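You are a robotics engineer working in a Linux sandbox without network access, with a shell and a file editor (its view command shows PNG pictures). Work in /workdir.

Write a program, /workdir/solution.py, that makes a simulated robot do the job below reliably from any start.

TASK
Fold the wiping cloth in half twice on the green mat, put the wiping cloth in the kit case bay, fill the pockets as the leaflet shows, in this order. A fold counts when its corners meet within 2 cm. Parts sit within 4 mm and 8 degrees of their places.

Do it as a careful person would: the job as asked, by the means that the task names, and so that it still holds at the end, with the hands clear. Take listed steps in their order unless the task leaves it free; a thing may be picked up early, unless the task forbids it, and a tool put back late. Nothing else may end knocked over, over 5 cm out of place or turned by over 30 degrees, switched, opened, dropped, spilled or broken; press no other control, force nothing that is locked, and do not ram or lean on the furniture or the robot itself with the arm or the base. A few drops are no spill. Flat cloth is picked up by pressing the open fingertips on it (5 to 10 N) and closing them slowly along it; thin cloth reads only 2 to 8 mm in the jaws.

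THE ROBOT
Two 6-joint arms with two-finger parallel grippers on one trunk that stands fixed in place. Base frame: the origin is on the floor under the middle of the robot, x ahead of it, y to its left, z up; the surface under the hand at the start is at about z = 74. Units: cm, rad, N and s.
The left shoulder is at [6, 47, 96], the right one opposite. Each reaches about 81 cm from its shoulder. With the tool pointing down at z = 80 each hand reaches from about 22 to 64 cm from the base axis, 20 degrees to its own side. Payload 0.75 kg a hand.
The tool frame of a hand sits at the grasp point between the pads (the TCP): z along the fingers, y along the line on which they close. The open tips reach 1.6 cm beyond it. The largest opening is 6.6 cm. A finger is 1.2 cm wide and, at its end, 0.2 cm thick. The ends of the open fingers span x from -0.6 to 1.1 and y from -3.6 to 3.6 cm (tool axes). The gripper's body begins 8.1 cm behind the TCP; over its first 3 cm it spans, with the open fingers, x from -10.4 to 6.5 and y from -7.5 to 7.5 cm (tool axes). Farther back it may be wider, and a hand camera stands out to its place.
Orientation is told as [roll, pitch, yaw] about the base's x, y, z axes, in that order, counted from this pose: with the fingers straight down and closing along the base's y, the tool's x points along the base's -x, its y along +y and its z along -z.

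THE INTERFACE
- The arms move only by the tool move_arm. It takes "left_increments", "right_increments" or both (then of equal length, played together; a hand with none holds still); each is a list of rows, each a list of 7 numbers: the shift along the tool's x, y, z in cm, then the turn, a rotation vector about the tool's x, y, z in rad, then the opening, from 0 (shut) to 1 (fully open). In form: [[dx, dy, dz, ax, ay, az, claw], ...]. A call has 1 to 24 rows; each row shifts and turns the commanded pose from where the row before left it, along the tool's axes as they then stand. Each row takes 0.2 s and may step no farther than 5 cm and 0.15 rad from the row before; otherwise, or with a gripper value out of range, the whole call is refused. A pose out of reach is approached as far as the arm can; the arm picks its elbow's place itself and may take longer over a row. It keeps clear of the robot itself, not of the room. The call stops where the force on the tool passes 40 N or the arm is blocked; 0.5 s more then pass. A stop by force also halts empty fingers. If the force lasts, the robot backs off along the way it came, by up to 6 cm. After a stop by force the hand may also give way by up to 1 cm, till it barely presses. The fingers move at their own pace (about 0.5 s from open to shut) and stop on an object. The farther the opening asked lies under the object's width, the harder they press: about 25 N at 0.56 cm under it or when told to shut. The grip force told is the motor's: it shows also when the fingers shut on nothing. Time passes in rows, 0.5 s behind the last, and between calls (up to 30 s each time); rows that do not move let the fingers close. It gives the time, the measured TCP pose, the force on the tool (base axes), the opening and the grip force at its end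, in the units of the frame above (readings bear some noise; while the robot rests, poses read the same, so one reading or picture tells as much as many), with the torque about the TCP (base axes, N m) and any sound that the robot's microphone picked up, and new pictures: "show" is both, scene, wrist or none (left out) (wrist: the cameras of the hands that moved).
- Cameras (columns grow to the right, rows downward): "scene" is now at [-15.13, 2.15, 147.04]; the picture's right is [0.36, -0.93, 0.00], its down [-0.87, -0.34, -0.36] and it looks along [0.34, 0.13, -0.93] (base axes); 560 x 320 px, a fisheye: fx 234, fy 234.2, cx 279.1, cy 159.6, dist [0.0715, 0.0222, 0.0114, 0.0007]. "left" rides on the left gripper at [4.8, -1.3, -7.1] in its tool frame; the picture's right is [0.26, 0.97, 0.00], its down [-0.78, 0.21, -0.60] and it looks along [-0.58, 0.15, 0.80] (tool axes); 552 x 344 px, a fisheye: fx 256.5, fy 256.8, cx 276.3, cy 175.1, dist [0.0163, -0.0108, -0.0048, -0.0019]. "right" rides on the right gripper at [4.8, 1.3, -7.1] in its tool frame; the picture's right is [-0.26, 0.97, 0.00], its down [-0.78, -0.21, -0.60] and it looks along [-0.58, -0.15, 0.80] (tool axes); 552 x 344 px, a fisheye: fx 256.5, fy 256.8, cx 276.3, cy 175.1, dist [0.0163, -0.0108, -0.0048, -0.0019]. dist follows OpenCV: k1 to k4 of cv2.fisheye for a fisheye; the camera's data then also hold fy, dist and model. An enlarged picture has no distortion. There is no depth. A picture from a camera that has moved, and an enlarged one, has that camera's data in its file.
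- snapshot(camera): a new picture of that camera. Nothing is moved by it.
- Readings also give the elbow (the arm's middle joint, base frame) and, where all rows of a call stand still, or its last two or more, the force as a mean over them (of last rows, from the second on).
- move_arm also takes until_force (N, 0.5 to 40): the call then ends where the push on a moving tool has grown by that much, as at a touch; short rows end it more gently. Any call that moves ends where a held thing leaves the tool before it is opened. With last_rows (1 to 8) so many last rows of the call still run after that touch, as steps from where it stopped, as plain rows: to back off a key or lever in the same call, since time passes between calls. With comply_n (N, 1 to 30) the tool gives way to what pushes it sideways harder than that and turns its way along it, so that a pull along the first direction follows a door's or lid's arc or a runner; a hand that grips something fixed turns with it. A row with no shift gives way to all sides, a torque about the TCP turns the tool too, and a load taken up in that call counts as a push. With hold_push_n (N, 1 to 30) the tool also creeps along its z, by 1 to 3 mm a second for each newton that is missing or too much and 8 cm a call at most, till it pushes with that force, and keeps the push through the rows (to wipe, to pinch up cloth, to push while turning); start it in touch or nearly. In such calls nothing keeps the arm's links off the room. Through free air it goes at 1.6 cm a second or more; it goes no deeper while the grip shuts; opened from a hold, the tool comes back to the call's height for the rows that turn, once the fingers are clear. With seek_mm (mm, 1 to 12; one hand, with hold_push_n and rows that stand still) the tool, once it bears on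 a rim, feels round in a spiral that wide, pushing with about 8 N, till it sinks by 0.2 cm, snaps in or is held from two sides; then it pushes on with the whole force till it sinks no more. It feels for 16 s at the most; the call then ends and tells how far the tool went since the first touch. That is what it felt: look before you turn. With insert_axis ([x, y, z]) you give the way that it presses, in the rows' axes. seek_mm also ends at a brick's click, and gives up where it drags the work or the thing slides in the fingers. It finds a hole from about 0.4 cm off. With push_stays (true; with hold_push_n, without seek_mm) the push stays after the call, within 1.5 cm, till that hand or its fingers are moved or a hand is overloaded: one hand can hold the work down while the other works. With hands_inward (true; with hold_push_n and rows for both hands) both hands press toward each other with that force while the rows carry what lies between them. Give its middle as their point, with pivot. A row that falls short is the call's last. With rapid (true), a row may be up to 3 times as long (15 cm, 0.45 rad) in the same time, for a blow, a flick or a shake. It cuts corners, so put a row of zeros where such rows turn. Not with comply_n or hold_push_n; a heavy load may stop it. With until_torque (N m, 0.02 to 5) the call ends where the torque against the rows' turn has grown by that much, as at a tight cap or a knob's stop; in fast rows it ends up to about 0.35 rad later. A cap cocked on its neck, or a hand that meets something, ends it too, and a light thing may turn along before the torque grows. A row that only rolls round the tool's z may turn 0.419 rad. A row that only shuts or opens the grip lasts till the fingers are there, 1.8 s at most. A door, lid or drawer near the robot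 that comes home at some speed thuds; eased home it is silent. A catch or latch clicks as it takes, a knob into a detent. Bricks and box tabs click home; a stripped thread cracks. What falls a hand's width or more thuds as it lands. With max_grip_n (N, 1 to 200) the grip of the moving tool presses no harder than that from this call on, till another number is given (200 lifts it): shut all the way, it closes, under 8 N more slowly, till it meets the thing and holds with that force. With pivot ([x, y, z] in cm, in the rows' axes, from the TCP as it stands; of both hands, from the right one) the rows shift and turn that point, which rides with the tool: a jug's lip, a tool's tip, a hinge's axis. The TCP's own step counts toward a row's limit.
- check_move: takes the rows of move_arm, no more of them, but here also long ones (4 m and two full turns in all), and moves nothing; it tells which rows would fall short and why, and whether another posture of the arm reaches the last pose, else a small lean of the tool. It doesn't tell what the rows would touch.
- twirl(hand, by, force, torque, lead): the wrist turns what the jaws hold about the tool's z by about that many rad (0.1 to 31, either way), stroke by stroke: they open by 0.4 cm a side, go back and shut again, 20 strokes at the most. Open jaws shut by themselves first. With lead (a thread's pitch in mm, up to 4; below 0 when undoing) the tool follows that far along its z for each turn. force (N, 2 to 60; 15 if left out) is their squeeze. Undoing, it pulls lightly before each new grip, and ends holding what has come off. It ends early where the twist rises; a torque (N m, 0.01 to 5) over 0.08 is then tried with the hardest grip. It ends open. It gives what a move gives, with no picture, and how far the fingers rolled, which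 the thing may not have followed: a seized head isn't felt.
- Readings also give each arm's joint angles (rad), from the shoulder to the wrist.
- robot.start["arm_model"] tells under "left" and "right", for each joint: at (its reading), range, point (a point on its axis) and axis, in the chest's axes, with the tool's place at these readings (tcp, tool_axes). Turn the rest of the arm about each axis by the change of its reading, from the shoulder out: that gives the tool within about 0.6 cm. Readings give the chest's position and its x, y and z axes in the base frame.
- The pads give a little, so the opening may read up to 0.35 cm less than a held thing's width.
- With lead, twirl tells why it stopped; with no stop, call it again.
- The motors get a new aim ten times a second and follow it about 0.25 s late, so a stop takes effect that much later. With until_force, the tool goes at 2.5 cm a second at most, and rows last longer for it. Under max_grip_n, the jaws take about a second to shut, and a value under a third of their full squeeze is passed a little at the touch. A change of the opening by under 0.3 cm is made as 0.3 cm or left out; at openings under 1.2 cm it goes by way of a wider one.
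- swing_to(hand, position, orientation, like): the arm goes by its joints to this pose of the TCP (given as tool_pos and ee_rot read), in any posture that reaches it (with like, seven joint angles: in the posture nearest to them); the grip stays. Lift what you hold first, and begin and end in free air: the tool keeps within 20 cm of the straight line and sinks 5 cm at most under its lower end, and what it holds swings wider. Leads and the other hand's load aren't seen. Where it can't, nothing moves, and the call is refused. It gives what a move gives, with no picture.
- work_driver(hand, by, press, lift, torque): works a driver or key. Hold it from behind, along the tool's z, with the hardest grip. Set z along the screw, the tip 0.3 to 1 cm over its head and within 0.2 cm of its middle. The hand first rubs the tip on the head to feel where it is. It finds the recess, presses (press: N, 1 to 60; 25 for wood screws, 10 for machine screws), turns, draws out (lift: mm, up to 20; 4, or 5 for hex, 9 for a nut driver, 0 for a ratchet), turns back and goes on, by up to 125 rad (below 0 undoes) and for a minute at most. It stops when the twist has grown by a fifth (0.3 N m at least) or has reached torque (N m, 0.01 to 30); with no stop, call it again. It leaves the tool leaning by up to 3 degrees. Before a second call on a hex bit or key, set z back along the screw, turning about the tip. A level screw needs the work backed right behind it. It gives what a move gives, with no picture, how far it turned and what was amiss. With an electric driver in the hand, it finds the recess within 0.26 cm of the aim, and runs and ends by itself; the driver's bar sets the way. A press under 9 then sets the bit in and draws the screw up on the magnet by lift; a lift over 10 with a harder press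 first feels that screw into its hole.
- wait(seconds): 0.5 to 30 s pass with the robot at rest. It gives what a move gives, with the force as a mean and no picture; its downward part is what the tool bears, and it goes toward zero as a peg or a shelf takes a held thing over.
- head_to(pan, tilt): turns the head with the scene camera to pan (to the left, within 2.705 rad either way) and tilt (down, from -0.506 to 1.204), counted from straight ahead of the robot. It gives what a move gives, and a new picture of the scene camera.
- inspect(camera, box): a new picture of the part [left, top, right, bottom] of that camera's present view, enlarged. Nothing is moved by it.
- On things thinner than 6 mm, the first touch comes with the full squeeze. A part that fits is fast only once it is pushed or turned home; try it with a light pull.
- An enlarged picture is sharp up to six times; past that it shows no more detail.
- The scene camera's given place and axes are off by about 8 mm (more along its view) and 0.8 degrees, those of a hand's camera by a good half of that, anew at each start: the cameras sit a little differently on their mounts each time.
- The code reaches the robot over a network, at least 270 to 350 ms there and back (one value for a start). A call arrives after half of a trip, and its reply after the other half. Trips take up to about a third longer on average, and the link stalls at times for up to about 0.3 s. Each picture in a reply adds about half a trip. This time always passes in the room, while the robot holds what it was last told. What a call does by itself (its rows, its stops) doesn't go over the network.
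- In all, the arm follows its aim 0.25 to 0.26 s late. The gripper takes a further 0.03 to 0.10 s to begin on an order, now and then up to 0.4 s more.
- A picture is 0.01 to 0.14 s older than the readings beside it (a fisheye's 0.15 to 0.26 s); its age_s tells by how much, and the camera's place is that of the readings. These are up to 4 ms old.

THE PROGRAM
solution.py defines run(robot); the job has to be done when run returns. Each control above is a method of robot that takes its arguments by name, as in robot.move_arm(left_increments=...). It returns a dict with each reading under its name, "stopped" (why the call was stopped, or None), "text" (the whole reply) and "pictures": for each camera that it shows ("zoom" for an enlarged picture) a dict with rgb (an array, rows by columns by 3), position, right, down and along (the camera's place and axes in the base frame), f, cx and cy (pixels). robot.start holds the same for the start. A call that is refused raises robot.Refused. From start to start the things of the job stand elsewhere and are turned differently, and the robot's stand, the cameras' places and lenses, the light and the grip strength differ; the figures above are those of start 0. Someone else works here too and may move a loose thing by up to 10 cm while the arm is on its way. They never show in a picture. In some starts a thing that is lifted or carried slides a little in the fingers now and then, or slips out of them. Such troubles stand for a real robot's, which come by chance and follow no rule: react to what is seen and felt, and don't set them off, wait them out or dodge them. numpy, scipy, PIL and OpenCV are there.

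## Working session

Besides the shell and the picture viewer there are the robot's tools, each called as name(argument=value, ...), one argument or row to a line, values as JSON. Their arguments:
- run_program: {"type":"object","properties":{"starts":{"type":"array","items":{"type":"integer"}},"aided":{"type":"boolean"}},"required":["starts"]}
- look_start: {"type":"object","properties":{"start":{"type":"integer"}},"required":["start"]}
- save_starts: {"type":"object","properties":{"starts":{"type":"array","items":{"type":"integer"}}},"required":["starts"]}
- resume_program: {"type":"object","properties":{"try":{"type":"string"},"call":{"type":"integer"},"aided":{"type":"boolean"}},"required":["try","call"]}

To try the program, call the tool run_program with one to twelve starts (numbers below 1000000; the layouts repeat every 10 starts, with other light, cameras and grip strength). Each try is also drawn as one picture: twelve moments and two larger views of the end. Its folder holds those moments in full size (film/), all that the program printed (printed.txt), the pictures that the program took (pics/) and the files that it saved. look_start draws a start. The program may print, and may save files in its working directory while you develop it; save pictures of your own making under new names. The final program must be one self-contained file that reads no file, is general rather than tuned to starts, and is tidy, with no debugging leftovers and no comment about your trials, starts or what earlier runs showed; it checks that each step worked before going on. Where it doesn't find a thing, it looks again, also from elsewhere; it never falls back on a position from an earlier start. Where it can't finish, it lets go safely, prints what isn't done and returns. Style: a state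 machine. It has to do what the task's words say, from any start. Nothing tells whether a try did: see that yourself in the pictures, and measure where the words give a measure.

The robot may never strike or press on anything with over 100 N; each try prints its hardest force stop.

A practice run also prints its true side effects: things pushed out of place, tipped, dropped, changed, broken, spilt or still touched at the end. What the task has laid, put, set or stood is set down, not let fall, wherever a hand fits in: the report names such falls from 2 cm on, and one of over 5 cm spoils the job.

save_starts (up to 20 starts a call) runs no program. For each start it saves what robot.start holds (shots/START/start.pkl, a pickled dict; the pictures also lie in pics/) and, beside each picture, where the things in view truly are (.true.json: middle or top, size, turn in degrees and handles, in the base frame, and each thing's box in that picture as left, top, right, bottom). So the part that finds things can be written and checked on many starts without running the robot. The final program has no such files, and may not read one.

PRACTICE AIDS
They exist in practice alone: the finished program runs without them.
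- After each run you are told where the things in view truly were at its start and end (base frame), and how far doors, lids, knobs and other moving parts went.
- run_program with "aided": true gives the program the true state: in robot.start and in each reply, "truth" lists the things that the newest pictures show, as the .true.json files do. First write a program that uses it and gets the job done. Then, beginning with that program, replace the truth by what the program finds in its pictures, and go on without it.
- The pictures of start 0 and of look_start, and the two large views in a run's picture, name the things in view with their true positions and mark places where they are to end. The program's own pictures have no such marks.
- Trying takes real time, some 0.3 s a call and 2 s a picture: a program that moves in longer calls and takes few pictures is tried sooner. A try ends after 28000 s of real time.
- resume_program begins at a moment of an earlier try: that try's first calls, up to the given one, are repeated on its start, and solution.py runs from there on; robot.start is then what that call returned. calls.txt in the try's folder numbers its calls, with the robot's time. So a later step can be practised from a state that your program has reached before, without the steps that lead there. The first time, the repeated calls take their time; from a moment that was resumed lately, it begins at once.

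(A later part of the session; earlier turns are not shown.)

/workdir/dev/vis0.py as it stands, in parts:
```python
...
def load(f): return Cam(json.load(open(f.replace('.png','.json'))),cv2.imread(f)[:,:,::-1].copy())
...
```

```bash
cd /workdir; cat src/60_grips.py src/70_moves.py dev/p1.py
```

```text
# ---------------------------------------------------------------- planning grips

class Block:
    """A convex obstacle, bounded by planes that are given as outward normals and points on them."""

    def __init__(self, normals, points):
        self.normals = unit(normals)
        self.offsets = (self.normals * points).sum(1)

    def distance(self, points):
        return (points @ self.normals.T - self.offsets).max(-1).min()


def part_block(part):
    normals = np.r_[part.normals[::4], [UP, -UP]] @ part.pose.R.T
    return Block(normals, placed(np.r_[part.section[::4] * part.layers[0][1], [UP * part.height, STILL]], part.pose))


def case_block(case):
    corners = case.corners(case.RIM)
    return Block(np.r_[np.cross(np.roll(corners, -1, 0) - corners, UP), [UP]], np.r_[corners, corners[:1]])


def room_blocks(case):
    """The wall on the left, the robot's stand, and the cards that stand behind the mat and the case."""
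    card = [-1.0, 0.0, 0.36]
    corners = case.corners(0)
    return [Block([-LEFT], [[0, 73, 0]]), Block([AHEAD, UP], [[18, 0, 83]]),
            Block([card, LEFT, -LEFT], [[63, 12, TABLE]] * 2 + [[0, corners[:, 1].max() + 12, 0]]),
            Block([card, LEFT], [[max(61, corners[:, 0].max()), 12, TABLE]])]


def box_points(low, high):
    axes = [np.linspace(a, b, int((b - a) / 2) + 2) for a, b in zip(low, high)]
    return np.stack(np.meshgrid(*axes), -1).reshape(-1, 3)


def hand_points(arm, gap):
    """Points that fill the fingers, the crossbar, the camera, its mount and the wrist, in the tool's frame."""
    fingers = [(x * min(0.6 + 0.4 * back, 3.4), side * (gap / 2 + y * min(0.25 + 0.4 * back, 2.6)), TIP - back)
               for back in range(10) for x in (-1, -0.4, 0.4, 1) for y in (0, 1) for side in (-1, 1)]
    return np.concatenate([fingers, box_points((-2.2, -7.5, -10), (2.2, 7.5, -7.6)),
                           box_points((3, -1.3, -10.5), (6.5, 1.3, -7.1)) - LEFT * arm.side * 1.3,
                           box_points((-10.4, -2.6, -15), (-3, 2.6, -9.5)), box_points((-3.5, -3, -21), (4, 3, -11))])


def clearance(points, pose, blocks):
    points = placed(points, pose)
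    return min(block.distance(points) for block in blocks)


def between(begin, end, count=8):
    spin = turn_of(end.R @ begin.R.T)
    return [Pose(begin.p + (end.p - begin.p) * t, turn(spin * t) @ begin.R) for t in np.linspace(0, 1, count)]


def grip_on(part, yaw, lean):
    """The tool's pose in the part's frame, with the fingers closing square to its axis."""
    R = tilt(toward(yaw), lean) @ rz(yaw) @ TOOL_DOWN
    return Pose(UP * (part.hold + 1.0) - R[:, 2] * (TIP - 1.0), R)


def backed(pose, height=SAFE_HEIGHT):
    """The pose drawn back along the fingers until their tips are at this height."""
    return Pose(pose.p + pose.R[:, 2] * ((height - pose.p[2]) / pose.R[2, 2] - TIP), pose.R)


def grip_options(arm, part, pose, yaws, lean, spare, blocks):
    """The (cost, yaw, tool pose) of each usable grip on the part at this pose, the best first."""
    options = []
    for yaw in yaws:
        tool = composed(pose, grip_on(part, yaw, lean))
        if tool.R[2, 2] > -0.55 or abs(tool.R[2, 1]) > 0.1:
            continue
        margin = min(arm.margin(each) for each in (tool, raised(tool, 11), backed(tool)))
        if margin < 0.02:
            continue
        points = hand_points(arm, min(part.width(toward(yaw + np.pi / 2)) + spare, FULL_GAP))
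        room = min(clearance(points, each, blocks) for each in between(tool, backed(tool), 4) + [raised(tool, 4)])
        if room > 0.4 and placed(points, tool)[:, 2].min() > TABLE + 0.1:
            wrist = arm.inverse(tool)[3:]
            options.append((2 / min(room, 3) + 0.05 / min(margin, 0.25) + 0.15 * norm(wrist[::2]), yaw, tool))
    return sorted(options, key=lambda option: option[0])


def carrying_path(arm, part, grip, begin, end, blocks):
    """The lowest clear way for a held part from one tool pose to another, or None."""
    points = np.r_[hand_points(arm, 2 * part.radius), seen_from(grip, part.hull())]
    for lift in range(4, 16):
        path = between(raised(begin, lift), raised(end, max(3, lift + begin.p[2] - end.p[2])), 12)
        angles = np.array([arm.inverse(pose) for pose in path])
        if min(arm.margin(pose) for pose in path) < 0 or abs(np.diff(angles, axis=0)).max() > 0.7:
            return None
        rooms = [clearance(points, pose, blocks) for pose in path]
        if min(rooms[1:-1]) > min(2.5, rooms[0], rooms[-1]) and min(rooms) > 1.5:
            return path
    return None


Transfer = namedtuple("Transfer", "grip end path")


def plan_transfer(arm, part, target, blocks, rim=()):
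    """A grip that suits the part both where it is and at the target, with the way between; or None."""
    plans = []
    for lean in (0.0, 0.1, 0.2, 0.3, 0.4, 0.5, 0.6, 0.7, 0.78, 0.86, 0.94):
        for yaws in ([(0, np.pi), (np.pi / 2, -np.pi / 2)] if part.sides else [np.arange(24) * np.pi / 12]):
            takes = grip_options(arm, part, part.pose, yaws, lean, TAKING_ROOM, [*blocks, *rim])
            puts = grip_options(arm, part, target, yaws, lean, LEAVING_ROOM, blocks) if takes else []
            plans += [(take[0] + put[0] + 2 * lean, grip_on(part, take[1], lean), take[2], put[2])
                      for take in takes[:6] for put in puts[:6]]
        if plans and min(plan[0] for plan in plans) < 2 * lean + 2:
            break
    for _, grip, begin, end in sorted(plans, key=lambda plan: plan[0])[:40]:
        path = carrying_path(arm, part, grip, begin, end, [*blocks, *rim])
        if path:
            return Transfer(grip, end, path)
    return None


# ---------------------------------------------------------------- finding parts and pockets

def silhouette(view, part, pose):
    mask = np.zeros(view.rgb.shape[:2], np.uint8)
    cv2.fillConvexPoly(mask, cv2.convexHull(view.project(placed(part.hull(), pose)).astype(np.int32)), 1)
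    return mask > 0


def find_parts(rig, parts, centre, length, width):
    """Looks for standing parts in this patch of the table with the scene camera. Returns those that it found."""
    view = rig.zoom(np.r_[rectangle(centre, 0, length, width), rectangle(centre + UP * 10, 0, length, width)])
    matcher = Matcher(view, centre, 0.15)
    grid = level_grid(centre, 0, length + 4, width + 4, 0.4)
    candidates = [(score, part, pose) for part in parts for score, pose in spot_part(matcher, part, grid)]
    found, taken = [], np.zeros(view.rgb.shape[:2], bool)
    for score, part, pose in sorted(candidates, key=lambda each: -each[0]):
        mask = silhouette(view, part, pose)
        if score > 0.42 and part not in found and (mask & taken).sum() < 0.6 * mask.sum():
            part.pose = matcher.fit(part, pose, sliding(0.4, 0.2))[0]
            found.append(part)
            taken |= mask
    return found


def find_case(rig, case, parts):
    """Finds the case with the scene camera."""
    centre = np.array([46.0, -33.0, TABLE])
    view = rig.zoom(rectangle(centre + UP * 2, 0, 52, 52))
    case.pose = case.spot(view, centre)
    return fit_case(Matcher(view, centre, 0.1), case, parts, sliding(1.0, 0.05), (0.9, 0.5, 0.25, 0.12))


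def fit_case(matcher, case, covers, freedoms, reaches):
    """Fits the case's pose to the edges that these (part, pose) pairs leave in view."""
    points, tangents = case.outline()
    world, eye = placed(points, case.pose), matcher.view.pose.p
    shown = matcher.pick(matcher.roots, world)[1]
    for part, pose in covers:
        shown &= ~part.hides(seen_from(pose, world) * [0.85, 0.85, 1], seen_from(pose, eye))
    case.pose, agreement = matcher.refine(lambda _: (points[shown], tangents[shown]), case.pose, freedoms, reaches)
    return agreement


def sight(rig, arm, part):
    """Measures a standing part's pose with the hand's camera. False if it is not where it was."""
    view = rig.zoom(np.concatenate(placed(part.hull(), part.pose) + shifts_within(2, 2)[:, None]), arm)
    matcher = Matcher(view, part.pose.p + UP * part.hold, 0.08)
    turns = np.linspace(-0.2, 0.2, 5) if part.sides else [0.0]
    score, pose = matcher.search(part, [Pose(part.pose.p, rz(yaw) @ part.pose.R) for yaw in turns], shifts_within(2, 0.12))
    pose, agreement = matcher.fit(part, pose, sliding(0.5, 0.2, 0.3))
    mark(rig, 'sight', part, score, agreement, pose.p - part.pose.p)
    if score < 0.42 or agreement < 0.5:
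        return False
    part.pose = pose
    return True


def held_pose(rig, arm, part, held, wide=True):
    """The part's pose in the tool's frame, as the hand's camera shows it, and the matcher of that picture."""
    tool = arm.pose
    view = rig.zoom(placed(part.hull() * [1.7, 1.7, 1.2] - UP * 1.2, composed(tool, held)), arm)
    tool = arm.tool_in(view)
    matcher = Matcher(view, tool.p, 0.04)
    pose, score = composed(tool, held), 1
    if wide:
        poses = [composed(Pose(tool.p, tool.R @ ry(angle)), held) for angle in np.linspace(-0.2, 0.2, 9)]
        score, pose = matcher.search(part, poses, shifts_within(0.8, 0.1, tool.R.T[::2]))
    pose, agreement = matcher.fit(part, pose, np.diag([0.3, 0.3, 0.3, 0.05, 0.05, 0.05]))
    new = relative(tool, pose)
    mark(rig, 'held', part, score, agreement, new.p, new.p - held.p, np.degrees(turn_of(new.R @ held.R.T)))
    return new, matcher


# ---------------------------------------------------------------- handling parts

def rest(rig, arm):
    """Takes the hand up and to its own side, out of the way of the other hand and of the scene camera."""
    rig.move({arm: arm.swing(arm.upright([26, 60 * arm.side, 102], 0.3 * arm.side))})


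def inverted(pose):
    return relative(pose, Pose(STILL, np.eye(3)))


def width_in(part, grip):
    return part.width(unit(at(grip.R[:, 1], 0)))


def take(rig, arm, part, grip):
    """Picks the part up. Returns its pose in the tool's frame, or None."""
    width = width_in(part, grip)
    tool = composed(part.pose, grip)
    rig.move({arm: arm.swing(backed(tool, SAFE_HEIGHT + 5)) + [backed(tool)]}, still=2,
             opening=min(width + TAKING_ROOM, FULL_GAP))
    if not sight(rig, arm, part):
        return None
    tool = composed(part.pose, grip)
    top = placed(part.hull(), part.pose)[:, 2].max()
    err = lambda: ((arm.pose.p - tool.p) @ tool.R, np.degrees(turn_of(tool.R.T @ arm.pose.R)).round(1))
    rig.move({arm: [backed(tool, top + 2)]}, step=2, still=1); note('   above', *err())
    rig.move({arm: [backed(tool, top + 0.3)]}, step=1, still=1); note('   top', *err())
    rig.move({arm: [tool]}, step=1, still=1); note('   at', *err())
    rig.settle({arm: tool}, 0.25, 2); note('   settled', *err())
    rig.grip([arm], [width + 0.6, 0, 0, 0])
    note('   gap', arm.gap, width, arm.squeeze, *err())
    if abs(arm.gap - width) > 0.6:
        return None
    held = relative(arm.pose, part.pose)
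    return Pose(held.p * [1, 0, 1], held.R)


def release(rig, arm, opening):
    rig.grip([arm], [arm.gap + 0.6, opening, opening])
    rig.move({arm: [backed(arm.pose, SAFE_HEIGHT)]}, step=1.2)
    rig.move({arm: [backed(arm.pose, SAFE_HEIGHT + 6)]})


def set_down(rig, arm, part, held, end):
    """Lowers the part until it stands, and lets go."""
    foot = composed(end, held)
    end = composed(Pose(at(foot.p, TABLE), rz(heading(foot.R[:, 0]))), inverted(held))
    for height, step in ((1.6, 1.5), (0.7, 0.5), (0.2, 0.3)):
        rig.move({arm: [raised(end, height)]}, step, still=1)
    z = arm.pose.p[2] - end.p[2]
    rig.grip([arm], [0.0] * 6, hold_push_n=2, **downward([arm]))
    part.pose = composed(arm.pose, held)
    note('   down', round(z, 2), part.pose.p, np.degrees(part.pose.R[:2, 2]), arm.force)
    part.pose = Pose(at(part.pose.p, TABLE), rz(heading(part.pose.R[:, 0])))
    release(rig, arm, min(arm.gap + TAKING_ROOM, FULL_GAP))
NAMES=['air duster can','swab tube','solvent bottle','grease stick','wipes box','ferrule cleaner','eye loupe','dust cap pot']
STATE={}
def mark(rig,tag,part=None,*a):
    n=len(rig.robot.log); k=NAMES.index(part.name) if part else ''
    note('##',n,'%s%s'%(tag,k),*[round(x,2) if isinstance(x,float) else x for x in a])
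def keep(rig,**k):
    STATE[len(rig.robot.log)]={a:tuple(b) for a,b in k.items()}; pickle.dump(STATE,open('state.pkl','wb'))
def tr(part):
    t=TRUTH[part.name]; return t['centre'],t['tilt'],t['foot_top_z']
def insert(rig,part,held,case,seated,end):
    arm=rig.right; v=NO//10%3
    spin=relative(case.pose,composed(end,held)).R; yaw=heading(spin[:,0])
    if part.sides: yaw=np.round(yaw/np.pi)*np.pi
    def goal(h,off=STILL): return composed(composed(case.pose,Pose(part.pocket+UP*(case.FOAM+h),rz(yaw))),inverted(held))._replace() if off is STILL else Pose(goal(h).p+off,goal(h).R)
    def miss():
        f=relative(case.pose,composed(arm.pose,held)); return (f.p-part.pocket-UP*case.FOAM),np.degrees([*f.R[:2,2],wrap(heading(f.R[:,0])-yaw)]).round(1)
    def shift(h,step=.4):
        f=composed(arm.pose,held).p; rig.move({arm:[Pose(arm.pose.p+case.mouth(part)+UP*h-f,arm.pose.R)]},step,still=2)
    def covers(tool): return [(part,composed(tool,held))]+[(o,composed(case.pose,Pose(o.pocket+UP*case.FLOOR,np.eye(3)))) for o in seated]
    def about_pocket(s,r):
        m=case.mouth(part)-case.pose.p
        return [np.r_[-np.cross(w,m),w] for w in np.diag(r)]+[np.r_[x,0,0,0] for x in np.eye(3)*s]
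    old=case.pose; m0=case.mouth(part)
    view=rig.snapshot(arm); keep(rig,held=held,case=case.pose)
    ag=fit_case(Matcher(view,m0,.08),case,covers(arm.tool_in(view)),about_pocket(.7,[.01,.01,.03]),(.9,.5,.25,.12))
    mark(rig,'case',part,ag,case.mouth(part)-m0,np.degrees(turn_of(case.pose.R@old.R.T)))
    side=left_of(toward(arm.bearing(m0)))*.12
    rig.move({arm:[goal(4.5,side*8)]},1.5,still=1); note('   4.5',*miss())
    rig.move({arm:[goal(2.2,side*3)]},.8,still=2); note('   2.2',*miss())
    def both(tag):
        nonlocal held
        held,mt=held_pose(rig,arm,part,held,tag=='lookA'); keep(rig,held=held,case=case.pose); m0=case.mouth(part); old=case.pose
        view=rig.zoom(rectangle(m0,heading(case.pose.R[:,0]),14,14),arm)
        ag=fit_case(Matcher(view,m0,.05),case,covers(arm.tool_in(view)),about_pocket(.3,[.01,.01,.02]),(.4,.2,.1,.06)); keep(rig,held=held,case=case.pose)
        mark(rig,tag,part,ag,case.mouth(part)-m0,np.degrees(turn_of(case.pose.R@old.R.T)),'miss',*miss())
    both('lookA')
    rig.move({arm:[goal(1.4,side)]},.5,still=2); note('   1.4',*miss())
    shift(.9); note('   0.9',*miss()); shift(.6); note('   0.6',*miss())
    both('lookB')
    for k in range(4):
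        shift(.45-.1*k); note('   fine',*miss())
        if norm(miss()[0][:2])<.05: break
    shift(0,.2); note('   0',*miss())
    axis=dict(insert_axis=[float(x) for x in arm.aim.T@-UP])
    rig.grip([arm],[0.]*6,hold_push_n=3,**axis); note('   push',*miss(),arm.force)
    first=miss()[0][2]<-.7
    if not first:
        held,_=held_pose(rig,arm,part,held); keep(rig,held=held,case=case.pose); note('   stuck',*miss())
        r=rig.call('move_arm',right_increments=[[0,0,0,0,0,0,0]]*4,hold_push_n=[3,6,10][v],seek_mm=4,**axis); note('   seek',r['text'].split('\n')[0:3],*miss())
    for k in range(3):
        z=miss()[0][2]
        if z<-3 or z>-.5: break
        rig.grip([arm],[0.]*8,hold_push_n=5,**axis); note('   push',*miss(),arm.force)
        if miss()[0][2]>z-.1: break
    held,_=held_pose(rig,arm,part,held); keep(rig,held=held,case=case.pose); note('   in',*miss())
    z=miss()[0][2]
    if z>-.5:
        rig.move({arm:[raised(arm.pose,11)]},2); return first,False
    release(rig,arm,min(arm.gap+LEAVING_ROOM,FULL_GAP))
    rig.zoom(rectangle(case.mouth(part),0,10,10),arm); mark(rig,'done',part,*tr(part))
    return first,True
def main(robot):
    rig=Rig(robot); mat=survey(rig); L,R=rig.arms; parts=kit_parts(); case=Case(parts); seated=[]; left=list(parts); res=[]
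    rest(rig,L); rest(rig,R)
    rig.aim_head(-.3,.8); note('case',find_case(rig,case,[]),case.pose.p,TRUTH['kit case']['centre'])
    rig.aim_head(.6,.8)
    for part in parts:
        found=find_parts(rig,left,np.array([49,40,74.]),62,46); mark(rig,'scene',part,len(found),len(left))
        if part not in found: res.append('unseen'); left.remove(part); continue
        note('   seen',part.pose.p,*tr(part)); left.remove(part)
        for o in seated: o.pose=composed(case.pose,Pose(o.pocket+UP*case.FLOOR,np.eye(3)))
        blocks=[part_block(o) for o in parts if o is not part and o.pose]+room_blocks(case)
        S=np.array([34,0,74.]); S=Pose(S,rz(R.bearing(S)+np.pi/2))
        plan=plan_transfer(L,part,S,blocks,[case_block(case)])
        if not plan: res.append('noplan'); continue
        held=take(rig,L,part,plan.grip)
        if not held: res.append('noL'); release(rig,L,6.6); rest(rig,L); continue
        rig.move({L:[plan.path[0]]},1.5,still=1); rig.settle({L:plan.path[0]},1,1)
        held,_=held_pose(rig,L,part,held); keep(rig,held=held)
        ok=rig.move({L:plan.path[1:]},2.5,still=1)
        if L.gap<1: res.append('lostL'); rig.snapshot(L); release(rig,L,6.6); rest(rig,L); continue
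        held,_=held_pose(rig,L,part,held); keep(rig,held=held)
        set_down(rig,L,part,held,plan.end); rest(rig,L)
        goal=composed(case.pose,Pose(part.pocket+UP*case.FLOOR,np.eye(3)))
        plan=plan_transfer(R,part,goal,blocks,[case_block(case)])
        if not plan: res.append('noplanR'); break
        held=take(rig,R,part,plan.grip); note('   staged',*tr(part))
        if not held: res.append('noR'); release(rig,R,6.6); rest(rig,R); continue
        rig.move({R:[plan.path[0]]},1.5,still=1); rig.settle({R:plan.path[0]},1,1)
        held,_=held_pose(rig,R,part,held); keep(rig,held=held)
        rig.move({R:plan.path[1:]},2.5,still=2)
        if R.gap<1: res.append('lostR'); rig.snapshot(R); release(rig,R,6.6); rest(rig,R); continue
        first,ok=insert(rig,part,held,case,seated,plan.end); res.append('ok' if first else 'seek' if ok else 'FAIL')
        if ok: seated.append(part)
        else:
            bay=composed(case.pose,Pose(np.array([-9+6*(len(res)%4),-5-5*(len(res)//5),0]),np.eye(3))).p
            end=Pose(R.pose.p+at(bay-composed(R.pose,held).p,0),R.pose.R); rig.move({R:[end]}); set_down(rig,R,part,held,end)
        rest(rig,R)
    note('RES',res); print(res)
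```

```bash
cd /workdir; cat dev/load.py dev/dry.py dev/k.py dev/kp.py dev/pic.py dev/held_t.py dev/sh.py; ls runs | tail -30
```

```text
import pickle,json,glob,os,sys,cv2,numpy as np
G={}; exec(''.join(open(f).read() for f in sorted(glob.glob('/workdir/src/[1-8]*.py'))),G); globals().update(G)
np.set_printoptions(precision=2,suppress=True,linewidth=220)
class Run:
    def __init__(s,name):
        s.d='/workdir/runs/'+name+'/'; s.start=pickle.load(open(s.d+'start.pkl','rb')); s.log=pickle.load(open(s.d+'log.pkl','rb'))
        s.rig=Rig(s); s.mat,s.rig.scene_error,E=pickle.load(open(s.d+'cal.pkl','rb'))
        for a,(e,r) in zip(s.rig.arms,E): a.error,a.rise=e,r
        files=sorted(f for f in glob.glob(s.d+'pics/*.png') if not os.path.basename(f).startswith('000')); s.pics=[]
        for e in s.log:
            for c,p in e['pics'].items():
                if files: s.pics.append((e,c,p,files.pop(0)))
    def view(s,k):
        e,c,p,f=s.pics[k]; cam=e['kw'].get('camera',c); arm={a.name:a for a in s.rig.arms}.get(cam)
        return s.rig.corrected(View(dict(p,rgb=cv2.imread(f)[:,:,::-1])),arm)
    def truth(s,k): return {t['name']:t for t in s.pics[k][0]['r'].get('truth') or []}
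    def zooms(s): return [k for k,p in enumerate(s.pics) if p[1]=='zoom']
import re
NAMES=['air duster can','swab tube','solvent bottle','grease stick','wipes box','ferrule cleaner','eye loupe','dust cap pot']
def tagged(r,tag,off=0):
    T={m[1]:int(m[0]) for m in re.findall(r'## (\d+) (\S+)',open(r.d+'log.txt').read())}
    ks=[k for k,p in enumerate(r.pics) if p[0]['n']==T.get(tag)]
    return ks[0]+off if ks else None
def runs(g): return [Run(os.path.basename(d)) for d in sorted(glob.glob('/workdir/runs/'+g)) if os.path.exists(d+'/log.pkl')]
def alltruth(r,n=1e9):
    T={}
    for rep in [r.start]+[e['r'] for e in r.log if e['n']<=n]: T.update({t['name']:t for t in rep.get('truth') or []})
    return T
def bgr(v): return np.ascontiguousarray(np.clip(v.rgb[...,::-1],0,255).astype(np.uint8))
def dots(im,px,col=(0,0,255),r=1):
    for p in np.asarray(px).reshape(-1,2):
        if abs(p).max()<3000: cv2.circle(im,(int(round(p[0]*8)),int(round(p[1]*8))),int(r*8),col,-1,cv2.LINE_AA,3)
    return im
def grid(ims,cols,out='/workdir/view/a.png',size=None):
    ims=[cv2.resize(i,(size,int(size*i.shape[0]/i.shape[1])),interpolation=cv2.INTER_AREA) if size else i for i in ims]
    h=max(i.shape[0] for i in ims); w=max(i.shape[1] for i in ims)
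    ims=[np.pad(i,((0,h-i.shape[0]),(0,w-i.shape[1]),(0,0))) for i in ims]
    while len(ims)%cols: ims.append(ims[0]*0)
    cv2.imwrite(out,np.vstack([np.hstack(ims[i:i+cols]) for i in range(0,len(ims),cols)]))
def label(im,t,y=16): cv2.putText(im,str(t),(3,y),0,.55,(0,0,255),1,cv2.LINE_AA); return im
"kinematic dry run of solution.py with a fake robot and a fake cloth"
import pickle,sys,os,numpy as np
os.makedirs('/tmp/dry',exist_ok=True); os.chdir('/tmp/dry')
G={}; exec(open('/workdir/solution.py').read(),G); globals().update(G)
LIM=np.array([[-3.05,3.05],[-1.8,1.22],[.04,3.1],[-3.05,3.05],[-1.83,2.19],[-3.05,3.05]])
def margin(a,g):
    q=a.inverse(g); return min((q-LIM[:,0]).min(),(LIM[:,1]-q).min(),(q[4]-.2),(60.3-norm(g.p-g.R[:,2]*a.HAND-a.shoulder))/10)
def dry(no,hook):
    st=pickle.load(open('/workdir/shots/%d/start.pkl'%(no%10),'rb'))
    class F: start=st; log=[]
    rig=Rig(F()); bad=[]
    def play(rows,**o):
        for a,rs in rows.items():
            p,R=a.read
            for s,w,g in rs:
                p,R=p+s,turn(w)@R; m=margin(a,Pose(p,R))
                if m<.02: bad.append((a.name,len(F.log),p.round(0).tolist(),a.inverse(Pose(p,R)).round(1).tolist()))
            a.read=Pose(p,R); a.aim=R; a.opening=g; a.gap=max(g,.2)
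        F.log.append(1); return True
    rig.play=play; return rig,bad
exec(open('/workdir/dev/dry.py').read())
import json,glob,traceback
def fake(centre,l,w,yaw=0):
    c=Cloth0.__new__(Cloth0); c.points=level_grid(at(centre,0),yaw,l,w,.2).reshape(-1,3); c.centre=at(centre,0); c.length,c.width,c.yaw,c.area=l,w,yaw,l*w; return c
Cloth0=Cloth; O=dict(OPT)
for no in range(10):
    T={t['name']:t for t in (lambda j:j if isinstance(j,list) else j['things'])(json.load(open(glob.glob('/workdir/shots/%d/pics/*scene*.true.json'%no)[0])))}
    if 'kit case bay' not in T: print('no bay',no); continue
    rig,bad=dry(no,None); G['TRUTH'].update(T); G['Rig']=lambda r:rig; G['note']=lambda *a:None; rig.zoom=rig.snapshot=lambda *a:None
    mat=np.array(T['green mat']['top']); G['survey']=lambda r:mat; C=np.array(T['wiping cloth']['own_corners'])
    for G["NO"] in [no+10*v for v in map(int,sys.argv[1:])]:
        n=[0]; rig.robot.log.clear(); G['OPT'].update(O)
        def cl(rig,c,*a,**kw):
            n[0]+=1; k=n[0]
            if k==1: return fake(C.mean(0),32.3,32.3,heading(C[2]-C[1]))
            if k==2: return fake(c,16,32.3)
            if k==3: cl.c=c; return fake(c,32.3,16)
            if k==4: return fake(cl.c,32,16)
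            if k<7: return fake(at([53-.4*(cl.c[1]-5)-8,cl.c[1]],0),16,16)
            return fake(c,16,16,heading(G['true_bay']()[1]))
        G['Cloth']=cl; G['find_mouth']=lambda r,e,a:(e,2.); G['tell']=lambda r,t:np.array([[53-.4*(cl.c[1]-5),cl.c[1]-8,74],*[rig.right.tip+rig.right.pose.R@[2.2,0,-2.8]]*2,[53-.4*(cl.c[1]-5),cl.c[1]-8,74]]) if hasattr(cl,'c') else C
        try: G['main'](None)
        except Exception: print(no,G['NO']," ".join(traceback.format_exc().split()[-40:])[-190:])
        seen=set()
        for b in bad:
            if (b[0],b[1]//4) not in seen: print(G['NO'],b); seen.add((b[0],b[1]//4))
        bad.clear()
exec(open('/workdir/dev/dry.py').read())
import json,glob,traceback
for no in map(int,sys.argv[1:]):
    T={}
    for f in sorted(glob.glob(f'/workdir/shots/{no}/pics/*.true.json')):
        d=json.load(open(f)); T.update({t['name']:t for t in (d if isinstance(d,list) else d['things'])})
    rig,bad=dry(no,None); G['TRUTH'].update(T); G['Rig']=lambda r:rig; G['note']=lambda *a:None; G['keep']=lambda *a,**k:None
    rig.zoom=rig.snapshot=lambda *a:rig.right.whole; rig.aim_head=lambda *a:None; G['survey']=lambda r:np.array(T['green mat']['top'])*[1,1,0]
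    def fp(rig,ps,*a):
        for p in ps: p.pose=Pose(at(T[p.name]['centre'],74),rz(np.radians(T[p.name]['yaw'])))
        return list(ps)
    def fc(rig,C,*a): C.pose=Pose(at(T['kit case']['centre'],74),rz(np.radians(T['kit case']['yaw'])))
    G['find_parts']=fp; G['find_case']=fc; G['fit_case']=lambda *a:1.; G['Matcher']=lambda *a:None
    def si(rig,arm,part): si.p=part; return True
    G['sight']=si; G['held_pose']=lambda rig,arm,part,held,w=1:(held,None)
    play0=rig.play
    def play(rows,**o):
        if 'hold_push_n' in o and rig.right in rows: rows={rig.right:[(-UP*1.6,STILL,0.)]}
        r=play0(rows,**o)
        for a in rows:
            if a.opening==0: a.gap=si.p.width(unit(at(si.p.pose.R.T@a.pose.R[:,1],0))) if a.gap<1 and not hasattr(a,'w') else a.w; a.w=a.gap
            elif hasattr(a,'w'): del a.w
        return r
    rig.play=play
    try: G['main'](None)
    except Exception: print(no,traceback.format_exc()[-500:])
    seen=set()
    for b in bad:
        if (b[0],b[1]//4) not in seen: print(no,b); seen.add((b[0],b[1]//4))
"pic.py out cols size RUNGLOB tag...: montage of the zooms logged under these tags"
import sys,glob,re
exec(open('/workdir/dev/load.py').read()); sys.path.insert(0,'/workdir/dev'); from mont import mont
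F=[]
for g in sys.argv[4].split(','):
  for d in sorted(glob.glob('/workdir/runs/'+g)):
    r=Run(os.path.basename(d)); T={m[1]:int(m[0]) for m in re.findall(r'## (\d+) (\w+)',open(d+'/log.txt').read())}
    for t in sys.argv[5:]:
        t,_,o=t.partition('@'); ks=[k for k,p in enumerate(r.pics) if p[0]['n']==T.get(t)]
        if ks: F.append(r.pics[ks[0]+int(o or 0)][3])
mont(F,sys.argv[1],int(sys.argv[2]),int(sys.argv[3]))
exec(open('/workdir/dev/ins.py').read().split("if __name__")[0])
P=kit_parts()
def cases(r):
    S=pickle.load(open(r.d+'state.pkl','rb')); L=open(r.d+'log.txt').read().split('\n'); out=[]; prior=None
    for i,l in enumerate(L):
        if l.startswith('   gap'): prior=None
        m=re.match(r'## (\d+) held(\d)',l)
        if not m: continue
        n=int(m[1]); v=np.array(l.replace('[',' ').replace(']',' ').split()[3:],float); new=Pose(*S[n]['held'])
        if prior is None: prior=Pose(new.p-v[5:8],turn(np.radians(v[8:11])).T@new.R); out.append([P[int(m[2])],prior,[]])
        if not L[i+1].startswith(('   in','   stuck')): out[-1][2].append((n,new))
    return out
def estimate(mt,part,tool,held):
    F=np.diag([0.3, 0.3, 0.3, 0.05, 0.05, 0.05]); prior=composed(tool,held)
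    poses = [composed(Pose(tool.p, tool.R @ ry(angle)), held) for angle in np.linspace(-0.24, 0.24, 9)]
    starts=[prior,Matcher(mt.view,tool.p,.1).search(part, poses, shifts_within(0.9, 0.1, tool.R.T[::2]))[1]]
    out=[]
    for s in starts:
        pose,ag=mt.refine(lambda now: part.outline(seen_from(now, mt.view.pose.p)),s,F,(.4,.25,.12,.06)); out.append((mt.search(part,[pose],STILL[None])[0],ag,relative(tool,pose)))
    return out
if __name__=='__main__':
  for r in runs('045_*')[int(sys.argv[1])::2]:
    for part,prior,ev in cases(r):
        for n,old in ev:
            k=pic(r,n); v=r.view(k); arm={a.name:a for a in r.rig.arms}[r.pics[k][0]['kw']['camera']]; tool=arm.tool_in(v)
            o=estimate(Matcher(v,tool.p,.04),part,tool,prior)
            d=lambda h:'%s %s'%((h.p-prior.p),np.degrees((h.R[:,2]-prior.R[:,2])[:2]).round(1))
            print(r.d[-4:-1],n,arm.name[0],part.name[:5],*['| %.2f %.2f %s'%(s,a,d(h)) for s,a,h in o],'DIFF' if norm(o[0][2].p-o[1][2].p)>.15 else '')
exec(open('/workdir/dev/load.py').read())
import ast
for d in sorted(glob.glob('/workdir/runs/'+sys.argv[1])):
    if not os.path.exists(d+'/log.txt'): continue
    L=open(d+'/log.txt').read().split('\n'); rows=[]
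    for l in L:
        m=re.match(r'## (\d+) (\S+) (\[\[.*?\]\]) (\S+) (\S+)',l)
        if m: rows.append((m[2],np.array(ast.literal_eval(m[3]))))
    D=dict(rows)
    if 'bay' not in D: continue
    to=unit(at(D['bay'].mean(0)-D['rim3'].mean(0),0)) if 'rim3' in D else -LEFT
    print(os.path.basename(d), [l for l in L if l.startswith(('down ','under ','shut '))])
    on=False
    for t,C in rows:
        on|=t=='fold2'
        if on:
            e=(C-C[3]); print('   %-8s'%t,'along',(e@to).round(1)[[2,1,0]],'aside',(e@left_of(to)).round(1)[[2,1,0]],'z',(C[:,2]-74).round(1)[[3,2,1,0]],'c3',C[3][:2],'max %.1f'%norm(C[:,None]-C[None]).max())
043_start23
043_start30
043_start45
043_start56
043_start67
043_start78
043_start89
043_start92
044_start0
044_start1
044_start108
044_start119
044_start130
044_start42
044_start51
044_start53
044_start64
044_start75
044_start86
044_start97
045_start200
045_start203
045_start206
045_start211
045_start214
045_start217
045_start222
045_start225
045_start228
045_start239
```

```bash
cd /workdir; for d in runs/043_* runs/044_*; do echo $d $(grep -E "^(VAR)" $d/log.txt | cut -c1-90); grep -E "^(MISS)" $d/log.txt | cut -c1-200; done 2>/dev/null | head -120; python3 - <<'E'
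import pickle
L=pickle.load(open('/workdir/runs/043_start30/log.pkl','rb'))
for e in L[::-1]:
    t=[t for t in e['r'].get('truth') or [] if t['name']=='wiping cloth']
    if t: print(t[0]); break
E
```

```text
runs/043_start1 VAR {'push': [1.3, 0.6], 'inset': 3.5, 'flap': 3.7, 'hem': 3.2}
MISS1 [ 0.3 -0.9] [ 0.1 -0.6]
MISS1 [-0.9 -0.4] [-0.8  0. ] len 31.8 31.7 0.0
MISS2 [[0.2, 0.5, 0.1], [-0.2, -0.2, 0.6], [0.8, -0.8, 0.2], [-0.8, 0.4, 0.2]] pairs [1.  1.2 0.9 2. ] diag [1.4 0.9] xy 2.0 off [ 0.6 -1.   0.2]
MISST [[-0.1, -0.6, 0.1], [0.2, 0.2, 0.6], [-0.9, 0.6, 0.1], [0.9, -0.2, 0.2]] pairs [1.  1.2 1.  2. ] diag [1.5 0.9] xy 2.0 0.05 [ 0.9 -1.1  0. ]
MISS3 [[0.1, -0.3, 0.5], [0.1, 0.3, 1.0], [-1.5, 0.3, 0.6], [1.4, -0.3, 0.7]] pairs [1.3 1.7 0.8 3. ] diag [1.8 1.4] xy 3.0 0.28 case [0. 0. 0.]
runs/043_start104 VAR {'push': [1.3, 0.6, 0.6], 'inset': 4.5, 'flap': 4.2, 'hem': 3.2}
MISS1 [ 0.4 -1.6] [ 0.5 -0.7]
MISS1 [-1.5 -0.5] [-1.7 -0.2] len 31.3 31.5 -0.03
MISS2 [[0.7, 0.1, 0.1], [-0.6, 0.2, 0.7], [0.7, -0.2, 0.3], [-0.9, -0.1, 0.2]] pairs [1.6 1.4 1.4 1.6] diag [0.4 0.7] xy 1.6 off [ 0.1 -0.   0.3]
runs/043_start113 VAR {'push': [1.3, 0.6, 0.6, 0.6], 'inset': 4.5, 'flap': 4.2, 'hem': 2.4}
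MISS1 [ 0.2 -0.7] [ 0.3 -0.6]
MISS1 [-0.8 -0.2] [-0.7 -0.3] len 31.5 31.4 0.0
MISS2 [[0.4, 0.3, 0.1], [-0.2, -0.0, 0.6], [0.3, -0.4, 0.4], [-0.4, 0.2, 0.2]] pairs [0.8 0.7 0.8 0.9] diag [0.8 0.5] xy 0.9 off [ 0.1 -0.5  0.3]
MISST [[-0.3, -0.3, 0.1], [0.2, -0.0, 0.6], [-0.4, 0.4, 0.4], [0.5, -0.1, 0.2]] pairs [0.8 0.7 0.8 1. ] diag [0.8 0.5] xy 1.0 0.0 [0.5 0.6 0. ]
MISS3 [[-0.8, -0.4, 0.5], [1.1, 0.5, 1.2], [-0.6, 0.3, 0.9], [0.4, -0.3, 0.7]] pairs [1.2 1.6 2.2 1.1] diag [0.9 1.2] xy 2.1 0.26 case [0. 0. 0.]
runs/043_start12 VAR {'push': [1.3, 0.6, 0.6], 'inset': 3.5, 'flap': 3.7, 'hem': 2.4}
MISS1 [ 0.  -0.7] [ 0.2 -0.4]
MISS1 [-0.9 -0.1] [-0.8 -0.2] len 31.6 31.5 -0.01
MISS2 [[0.8, 0.7, 0.1], [-0.7, -0.5, 0.6], [0.0, -0.9, 0.3], [-0.2, 0.7, 0.3]] pairs [1.  0.9 2.  1.6] diag [1.8 1.3] xy 1.9 off [-0.6 -1.4  0.2]
runs/043_start23 VAR {'push': [1.3, 0.6, 0.6, 0.6], 'inset': 3.5, 'flap': 3.7, 'hem': 3.2}
MISS1 [ 0.5 -0.9] [ 0.1 -0.7]
MISS1 [-0.9 -0.6] [-0.7 -0.1] len 31.5 31.2 0.03
MISS2 [[0.8, 0.0, 0.1], [-1.2, 0.4, 0.6], [0.5, -0.2, 0.5], [-0.2, -0.3, 0.3]] pairs [1.1 1.8 2.1 0.7] diag [0.5 1.3] xy 2.0 off [-0.6  0.3  0.4]
MISST [[-0.8, -0.1, 0.1], [1.4, -0.3, 0.6], [-0.6, 0.1, 0.5], [0.1, 0.4, 0.3]] pairs [1.  2.  2.3 0.8] diag [0.5 1.5] xy 2.2 0.0 [0.3 0.7 0. ]
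MISS3 [[-1.0, -0.2, 0.5], [1.8, 0.1, 1.1], [-0.7, 0.1, 1.0], [-0.0, 0.1, 0.7]] pairs [1.1 2.5 2.9 0.8] diag [0.7 1.8] xy 2.8 0.27 case [0. 0. 0.]
runs/043_start30 VAR {'push': [1.3, 0.6], 'inset': 4.5, 'flap': 3.7, 'hem': 2.4}
MISS1 [ 0.2 -0.8] [ 0.4 -0.6]
MISS1 [-0.9 -0.3] [-0.8 -0.4] len 31.8 31.7 -0.02
MISS2 [[0.4, 0.2, 0.1], [-0.3, 0.2, 0.6], [0.5, -0.3, 0.4], [-0.6, -0.0, 0.2]] pairs [1.  1.  0.9 1.2] diag [0.6 0.5] xy 1.1 off [ 0.2 -0.2  0.3]
MISST [[-0.4, -0.2, 0.1], [0.3, -0.2, 0.6], [-0.6, 0.3, 0.4], [0.6, 0.2, 0.2]] pairs [1.  1.  0.9 1.2] diag [0.6 0.6] xy 1.2 0.03 [ 0.8 -0.5  0. ]
MISS3 [[-0.2, -0.1, 0.5], [0.3, -0.2, 1.0], [-0.9, 0.1, 0.6], [0.7, 0.2, 0.6]] pairs [0.9 1.3 0.7 1.6] diag [0.8 0.6] xy 1.6 0.27 case [0. 0. 0.]
runs/043_start45 VAR {'push': [1.3, 0.6, 0.6], 'inset': 4.5, 'flap': 3.7, 'hem': 3.2}
MISS1 [ 0.3 -0.5] [ 0.9 -0.4]
MISS1 [-0.7 -0.4] [-0.4 -0.9] len 32.1 31.8 -0.07
MISS2 [[3.1, -5.3, 0.1], [-8.1, 16.1, 0.1], [2.5, -5.1, 0.8], [2.5, -5.6, 0.1]] pairs [ 0.7 23.7 24.2  0.9] diag [ 0.9 24.2] xy 24.2 off [-5.6 11.   0.3]
MISST [[1.3, 6.7, 0.1], [-2.1, -18.3, 0.1], [-1.2, 5.2, 0.8], [2.0, 6.5, 0.1]] pairs [ 0.7 23.5 25.2  3.5] diag [ 2.9 25.2] xy 25.2 -0.6 [ 2.5 -2.4  0. ]
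MISS3 [[1.4, 6.7, 0.1], [-2.2, -18.5, 0.1], [-1.1, 5.2, 0.8], [2.0, 6.5, 0.1]] pairs [ 0.6 23.7 25.4  3.4] diag [ 3.  25.3] xy 25.4 0.33 case [-0.1 -1.4  0. ]
runs/043_start56 VAR {'push': [1.3, 0.6, 0.6, 0.6], 'inset': 4.5, 'flap': 3.7, 'hem': 2.4}
MISS1 [ 0.2 -0.5] [ 1.3 -0.4]
MISS1 [-0.6 -0.3] [-0.5 -1.2] len 31.6 31.4 -0.05
MISS2 [[0.4, 0.4, 0.1], [-0.1, 0.4, 0.8], [0.0, -0.9, 0.6], [-0.3, 0.2, 0.3]] pairs [0.8 1.3 0.9 1.2] diag [1.4 0.6] xy 1.4 off [-0.1 -0.5  0.5]
runs/043_start67 VAR {'push': [1.3, 0.6], 'inset': 3.5, 'flap': 4.2, 'hem': 3.2}
MISS1 [ 0.1 -0.9] [ 0.2 -0.7]
MISS1 [-0.9 -0.2] [-0.8 -0.2] len 31.5 31.4 -0.01
MISS2 [[0.6, 0.3, 0.1], [-0.3, 0.5, 2.0], [0.1, -0.8, 0.6], [-0.4, 0.2, 0.3]] pairs [1.  2.  2.1 1.2] diag [1.3 1.7] xy 1.4 off [-0.2 -0.4  1.1]
MISST [[-0.6, -0.4, 0.1], [0.3, -0.4, 2.0], [-0.3, 0.9, 0.6], [0.5, -0.1, 0.3]] pairs [1.1 2.  2.1 1.2] diag [1.4 1.7] xy 1.4 -0.13 [ 0.8 -0.1  0. ]
MISS3 [[-0.5, -0.1, 0.5], [0.6, -0.1, 2.1], [-0.6, 0.6, 0.8], [0.5, -0.5, 0.7]] pairs [1.2 1.9 1.9 1.6] diag [0.8 1.5] xy 1.6 0.26 case [0. 0. 0.]
runs/043_start78 VAR {'push': [1.3, 0.6, 0.6], 'inset': 3.5, 'flap': 4.2, 'hem': 2.4}
MISS1 [ 0.2 -0.8] [ 0.3 -0.5]
MISS1 [-0.9 -0.3] [-0.9 -0.3] len 31.2 31.2 0.06
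runs/043_start89 VAR {'push': [1.3, 0.6, 0.6, 0.6], 'inset': 3.5, 'flap': 4.2, 'hem': 3.2}
MISS1 [ 0.1 -0.6] [ 0.4 -0.4]
MISS1 [-0.7 -0.2] [-0.7 -0.4] len 31.4 31.4 -0.02
MISS2 [[0.3, 0.4, 0.1], [-0.0, -0.2, 0.8], [0.3, -0.5, 0.1], [-0.5, 0.4, 0.2]] pairs [0.8 0.9 0.9 1.2] diag [0.9 0.9] xy 1.2 off [ 0.2 -0.7  0.3]
runs/043_start92 VAR {'push': [1.3, 0.6], 'inset': 4.5, 'flap': 4.2, 'hem': 2.4}
MISS1 [ 0.2 -1. ] [ 0.3 -0.6]
MISS1 [-1.1 -0.3] [-1.2 -0.2] len 31.7 31.8 -0.01
MISS2 [[0.7, -0.2, 0.1], [-0.5, 1.2, 2.1], [0.2, -0.8, 0.5], [-0.3, -0.3, 0.3]] pairs [1.  2.7 2.7 0.7] diag [0.8 2.4] xy 2.2 off [-0.3  0.5  1.1]
MISST [[-0.7, 0.1, 0.1], [0.6, -1.2, 2.1], [-0.3, 0.8, 0.5], [0.3, 0.3, 0.3]] pairs [1.1 2.7 2.7 0.8] diag [0.9 2.4] xy 2.2 -0.05 [ 1.1 -0.1  0. ]
MISS3 [[-1.0, -0.1, 0.5], [1.1, -0.5, 2.4], [-0.4, 0.5, 0.9], [0.3, 0.1, 0.7]] pairs [1.3 2.4 2.8 0.9] diag [0.9 1.9] xy 2.1 0.27 case [0. 0. 0.]
runs/044_start0
runs/044_start1
runs/044_start108
runs/044_start119
runs/044_start130
runs/044_start42
runs/044_start51
runs/044_start53
runs/044_start64
runs/044_start75
runs/044_start86
runs/044_start97
{'name': 'wiping cloth', 'centre': [51.8, -30.3, 75.1], 'corners': [[59.7, -38.2, 75.0], [59.9, -22.3, 74.6], [46.0, -21.3, 75.4], [43.8, -36.7, 76.7]], 'top_z': 77.7, 'own_corners': [[59.6, -23.0, 74.5], [59.5, -23.5, 75.0], [59.9, -22.3, 74.6], [59.8, -23.9, 74.6]], 'lies_open': 0.27}
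```

```bash
cd /workdir; grep -h "^RES" runs/045_*/log.txt; python3 - <<'E'
import glob,re,ast,numpy as np
np.set_printoptions(precision=1,suppress=True,linewidth=200)
for d in sorted(glob.glob('runs/04[23]_*')):
    L=open(d+'/log.txt').read().split('\n'); D={}
    for l in L:
        m=re.match(r'## (\d+) (\S+) (\[\[.*?\]\]) (\S+) (\S+)',l)
        if m: D[m[2]]=np.array(ast.literal_eval(m[3]))
    if 'laid2' not in D or 'fold2' not in D: continue
    g=lambda k:[l for l in L if l.startswith(k)]
    A,B=D['laid2'],D['fold2']
    print(d[5:],'laid1',(A[1]-A[[0,3]].mean(0)),'laid2',(A[2]-A[[0,3]].mean(0)),'| move1',(B[1]-A[1]),'move2',(B[2]-A[2]),'bottom',(B[[0,3]]-A[[0,3]]).mean(0)[:2],g('late')[0][:26],g('tip')[0][:38])
E
```

```text
RES ['ok', 'seek', 'seek', 'seek', 'seek', 'seek', 'ok', 'noL']
RES ['seek', 'seek', 'seek', 'seek', 'seek', 'seek', 'seek', 'seek']
RES ['ok', 'seek', 'seek', 'seek', 'noplan', 'ok', 'ok', 'ok']
RES ['seek', 'noR', 'noR', 'noplan', 'noplan', 'noplan', 'noplan', 'noR']
RES ['seek', 'ok', 'ok', 'seek', 'seek', 'seek', 'seek', 'seek']
RES ['ok', 'ok', 'ok', 'noR', 'noplanR']
RES ['seek', 'seek', 'seek', 'seek', 'seek', 'seek', 'noplan', 'seek']
042_start1 laid1 [-1.6  1.3  3.4] laid2 [-1.4  0.9  3.4] | move1 [-1.  -6.1 -3. ] move2 [-0.1 -5.9 -3. ] bottom [-1.  -4.9] late [ -0.08   0.78 -74.2  tip [-2.48  2.45 75.95] [2.5 2.4] FLAP
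042_start104 laid1 [-2.   1.7  2.8] laid2 [-1.1  0.9  3.2] | move1 [-1.  -4.9 -2.1] move2 [-0.5 -5.2 -2.9] bottom [-1.  -4.3] late [  0.56   0.63 -74.15 tip [-3.14  2.31 75.85] [3.22 2.06] FL
042_start113 laid1 [-0.2  2.3  2.7] laid2 [-0.1  1.8  2.9] | move1 [-0.7 -6.1 -2.2] move2 [-0.4 -6.3 -2.6] bottom [-1.1 -5. ] late [ -0.48   0.8  -74.2  tip [-2.93  2.23 75.89] [3.02 2.12] FL
042_start12 laid1 [-2.   2.9  1.5] laid2 [-2.5  0.3  3.4] | move1 [-1.  -5.7  0.7] move2 [ 0.  -5.2 -3.1] bottom [-0.8 -4.5] late [ -0.27   0.   -74.2  tip [-2.34  2.54 75.9 ] [2.44 2.53] FL
042_start23 laid1 [-17.   16.5   0.3] laid2 [-3.5  0.2  3.6] | move1 [ 2.5 -1.7 -0.1] move2 [ 0.  -5.4 -3.4] bottom [-1.  -4.8] late [ -0.98   0.25 -74.2  tip [-2.33  2.62 75.89] [2.32 2.54] FL
042_start30 laid1 [-2.2  1.7  3. ] laid2 [-1.8  1.   3.3] | move1 [-0.9 -5.2 -2.5] move2 [-0.7 -5.8 -3. ] bottom [-1.3 -4.7] late [ -0.25   0.34 -74.15 tip [-2.97  2.73 76.  ] [2.96 2.61] FL
042_start45 laid1 [-1.2  2.   3.7] laid2 [-1.4  1.2  3.8] | move1 [-1.7 -5.9 -3.1] move2 [-0.7 -5.7 -3.3] bottom [-1.6 -4.8] late [  0.48   1.04 -74.15 tip [-2.9   2.66 75.8 ] [3.08 2.6 ] FL
042_start56 laid1 [-1.  2.  3.] laid2 [-1.   1.4  3.3] | move1 [-0.6 -6.1 -2.5] move2 [-0.3 -6.5 -2.9] bottom [-1.  -5.2] late [ -0.21  -0.19 -74.15 tip [-2.92  2.7  75.86] [3.08 2.53] FL
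042_start67 laid1 [-3.2  0.1  4. ] laid2 [-3.5 -0.4  4.1] | move1 [-0.3 -3.8 -3.4] move2 [ 0.6 -3.7 -3.6] bottom [-0.6 -3.1] late [ -0.14   0.26 -74.2  tip [-2.71  1.96 76.59] [2.36 2.05] FL
042_start78 laid1 [-13.2  13.2   1.9] laid2 [-3.4  0.8  3.3] | move1 [ 2.  -2.4 -0.3] move2 [ 0.3 -5.4 -3.1] bottom [-1.1 -4.9] late [  0.04   1.01 -74.15 tip [-2.48  2.32 75.84] [2.4  2.24] FL
042_start89 laid1 [-10.   15.8   4.6] laid2 [0.9 2.4 2.4] | move1 [ 1.  -2.7 -0.8] move2 [-0.4 -7.2 -2.4] bottom [-0.6 -4.5] late [  0.57   0.79 -74.2  tip [-2.38  2.06 75.87] [2.46 2.03] FL
042_start92 laid1 [-2.7  2.1  1.6] laid2 [-1.7  1.8  2.1] | move1 [-0.4 -5.9  0.2] move2 [ 0.6 -5.3 -1.5] bottom [-1.3 -5. ] late [  0.38   0.4  -74.15 tip [-3.09  1.97 75.83] [3.08 2.01] FL
043_start1 laid1 [0.  1.  3.8] laid2 [0.  0.2 3.8] | move1 [-0.8 -6.7 -3.3] move2 [ 0.2 -6.5 -3.7] bottom [-0.9 -5. ] late [ -0.27   0.64 -74.15 tip [-2.25  2.41 76.  ] [2.24 2.31] FL
043_start104 laid1 [-0.4  1.3  3.6] laid2 [0.4 0.9 3.8] | move1 [-0.2 -6.7 -3.1] move2 [ 0.3 -6.7 -3.6] bottom [-0.1 -5.5] late [  0.59   0.73 -74.15 tip [-2.51  2.5  75.9 ] [2.57 2.24] FL
043_start113 laid1 [-0.3  1.3  3.7] laid2 [-0.6  0.1  3.8] | move1 [-0.8 -6.6 -3.3] move2 [ 0.  -5.8 -3.6] bottom [-0.9 -5. ] late [ -0.85   0.75 -74.2  tip [-2.43  2.39 75.92] [2.38 2.26] FL
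043_start12 laid1 [-0.9  0.   3.8] laid2 [-0.9 -0.5  3.9] | move1 [-0.8 -5.7 -3.4] move2 [-0.1 -5.5 -3.8] bottom [-0.7 -4.5] late [ -0.47  -0.22 -74.2  tip [-2.06  2.36 75.93] [2.09 2.32] FL
043_start23 laid1 [-2.2  1.3  2.9] laid2 [-0.7  1.2  3.6] | move1 [ 0.  -5.8 -2.5] move2 [ 0.2 -6.3 -3.3] bottom [-0.7 -5.1] late [ -0.75   0.4  -74.15 tip [-2.39  2.38 75.92] [2.27 2.33] FL
043_start30 laid1 [-0.4  1.4  4.1] laid2 [-0.4  0.6  4.4] | move1 [-0.6 -5.  -3.7] move2 [ 0.2 -4.8 -4.2] bottom [-0.8 -3.8] late [ -0.19   0.51 -74.15 tip [-2.4   2.23 76.67] [2.26 2.16] FL
043_start45 laid1 [-15.   18.6   0. ] laid2 [-0.9  1.4  3.4] | move1 [ 2.9 -1.7  0. ] move2 [-0.6 -5.7 -2.7] bottom [-1.2 -4.7] late [  0.47   0.52 -74.1  tip [-1.76  2.49 75.82] [1.89 2.23] FL
043_start56 laid1 [-0.   1.3  2.8] laid2 [-0.3 -0.1  3.4] | move1 [-1.  -6.4 -2.2] move2 [-0.6 -6.2 -3. ] bottom [-0.9 -5.2] late [ -0.72  -0.46 -74.15 tip [-1.77  2.27 75.82] [2.06 2.18] FL
043_start67 laid1 [-0.6  3.2  2.2] laid2 [-0.4  0.2  3.7] | move1 [-0.6 -7.9 -0.4] move2 [-0.4 -6.3 -3.3] bottom [-0.8 -5. ] late [ -0.34   0.05 -74.2  tip [-2.5   2.44 75.79] [2.57 2.35] FL
043_start89 laid1 [-0.3  1.9  4. ] laid2 [-0.4  1.1  4.2] | move1 [-0.2 -7.7 -3.4] move2 [ 0.2 -7.3 -4.3] bottom [-0.7 -5.2] late [  0.5    0.67 -74.2  tip [-2.73  2.5  75.95] [2.84 2.26] FL
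043_start92 laid1 [-0.9  4.2  2. ] laid2 [-0.8  0.4  3.8] | move1 [-0.1 -7.2 -0.1] move2 [ 0.5 -5.4 -3.4] bottom [-0.3 -4.4] late [ -0.24   0.53 -74.15 tip [-2.8   2.19 75.97] [2.7  2.09] FL
```

```bash
cd /workdir; python3 dev/pic.py view/a.png 6 320 '043_start113,043_start30,043_start12' check@1 lift2 late laid2 laid2@1 fold2
```

```text
(no output)
```

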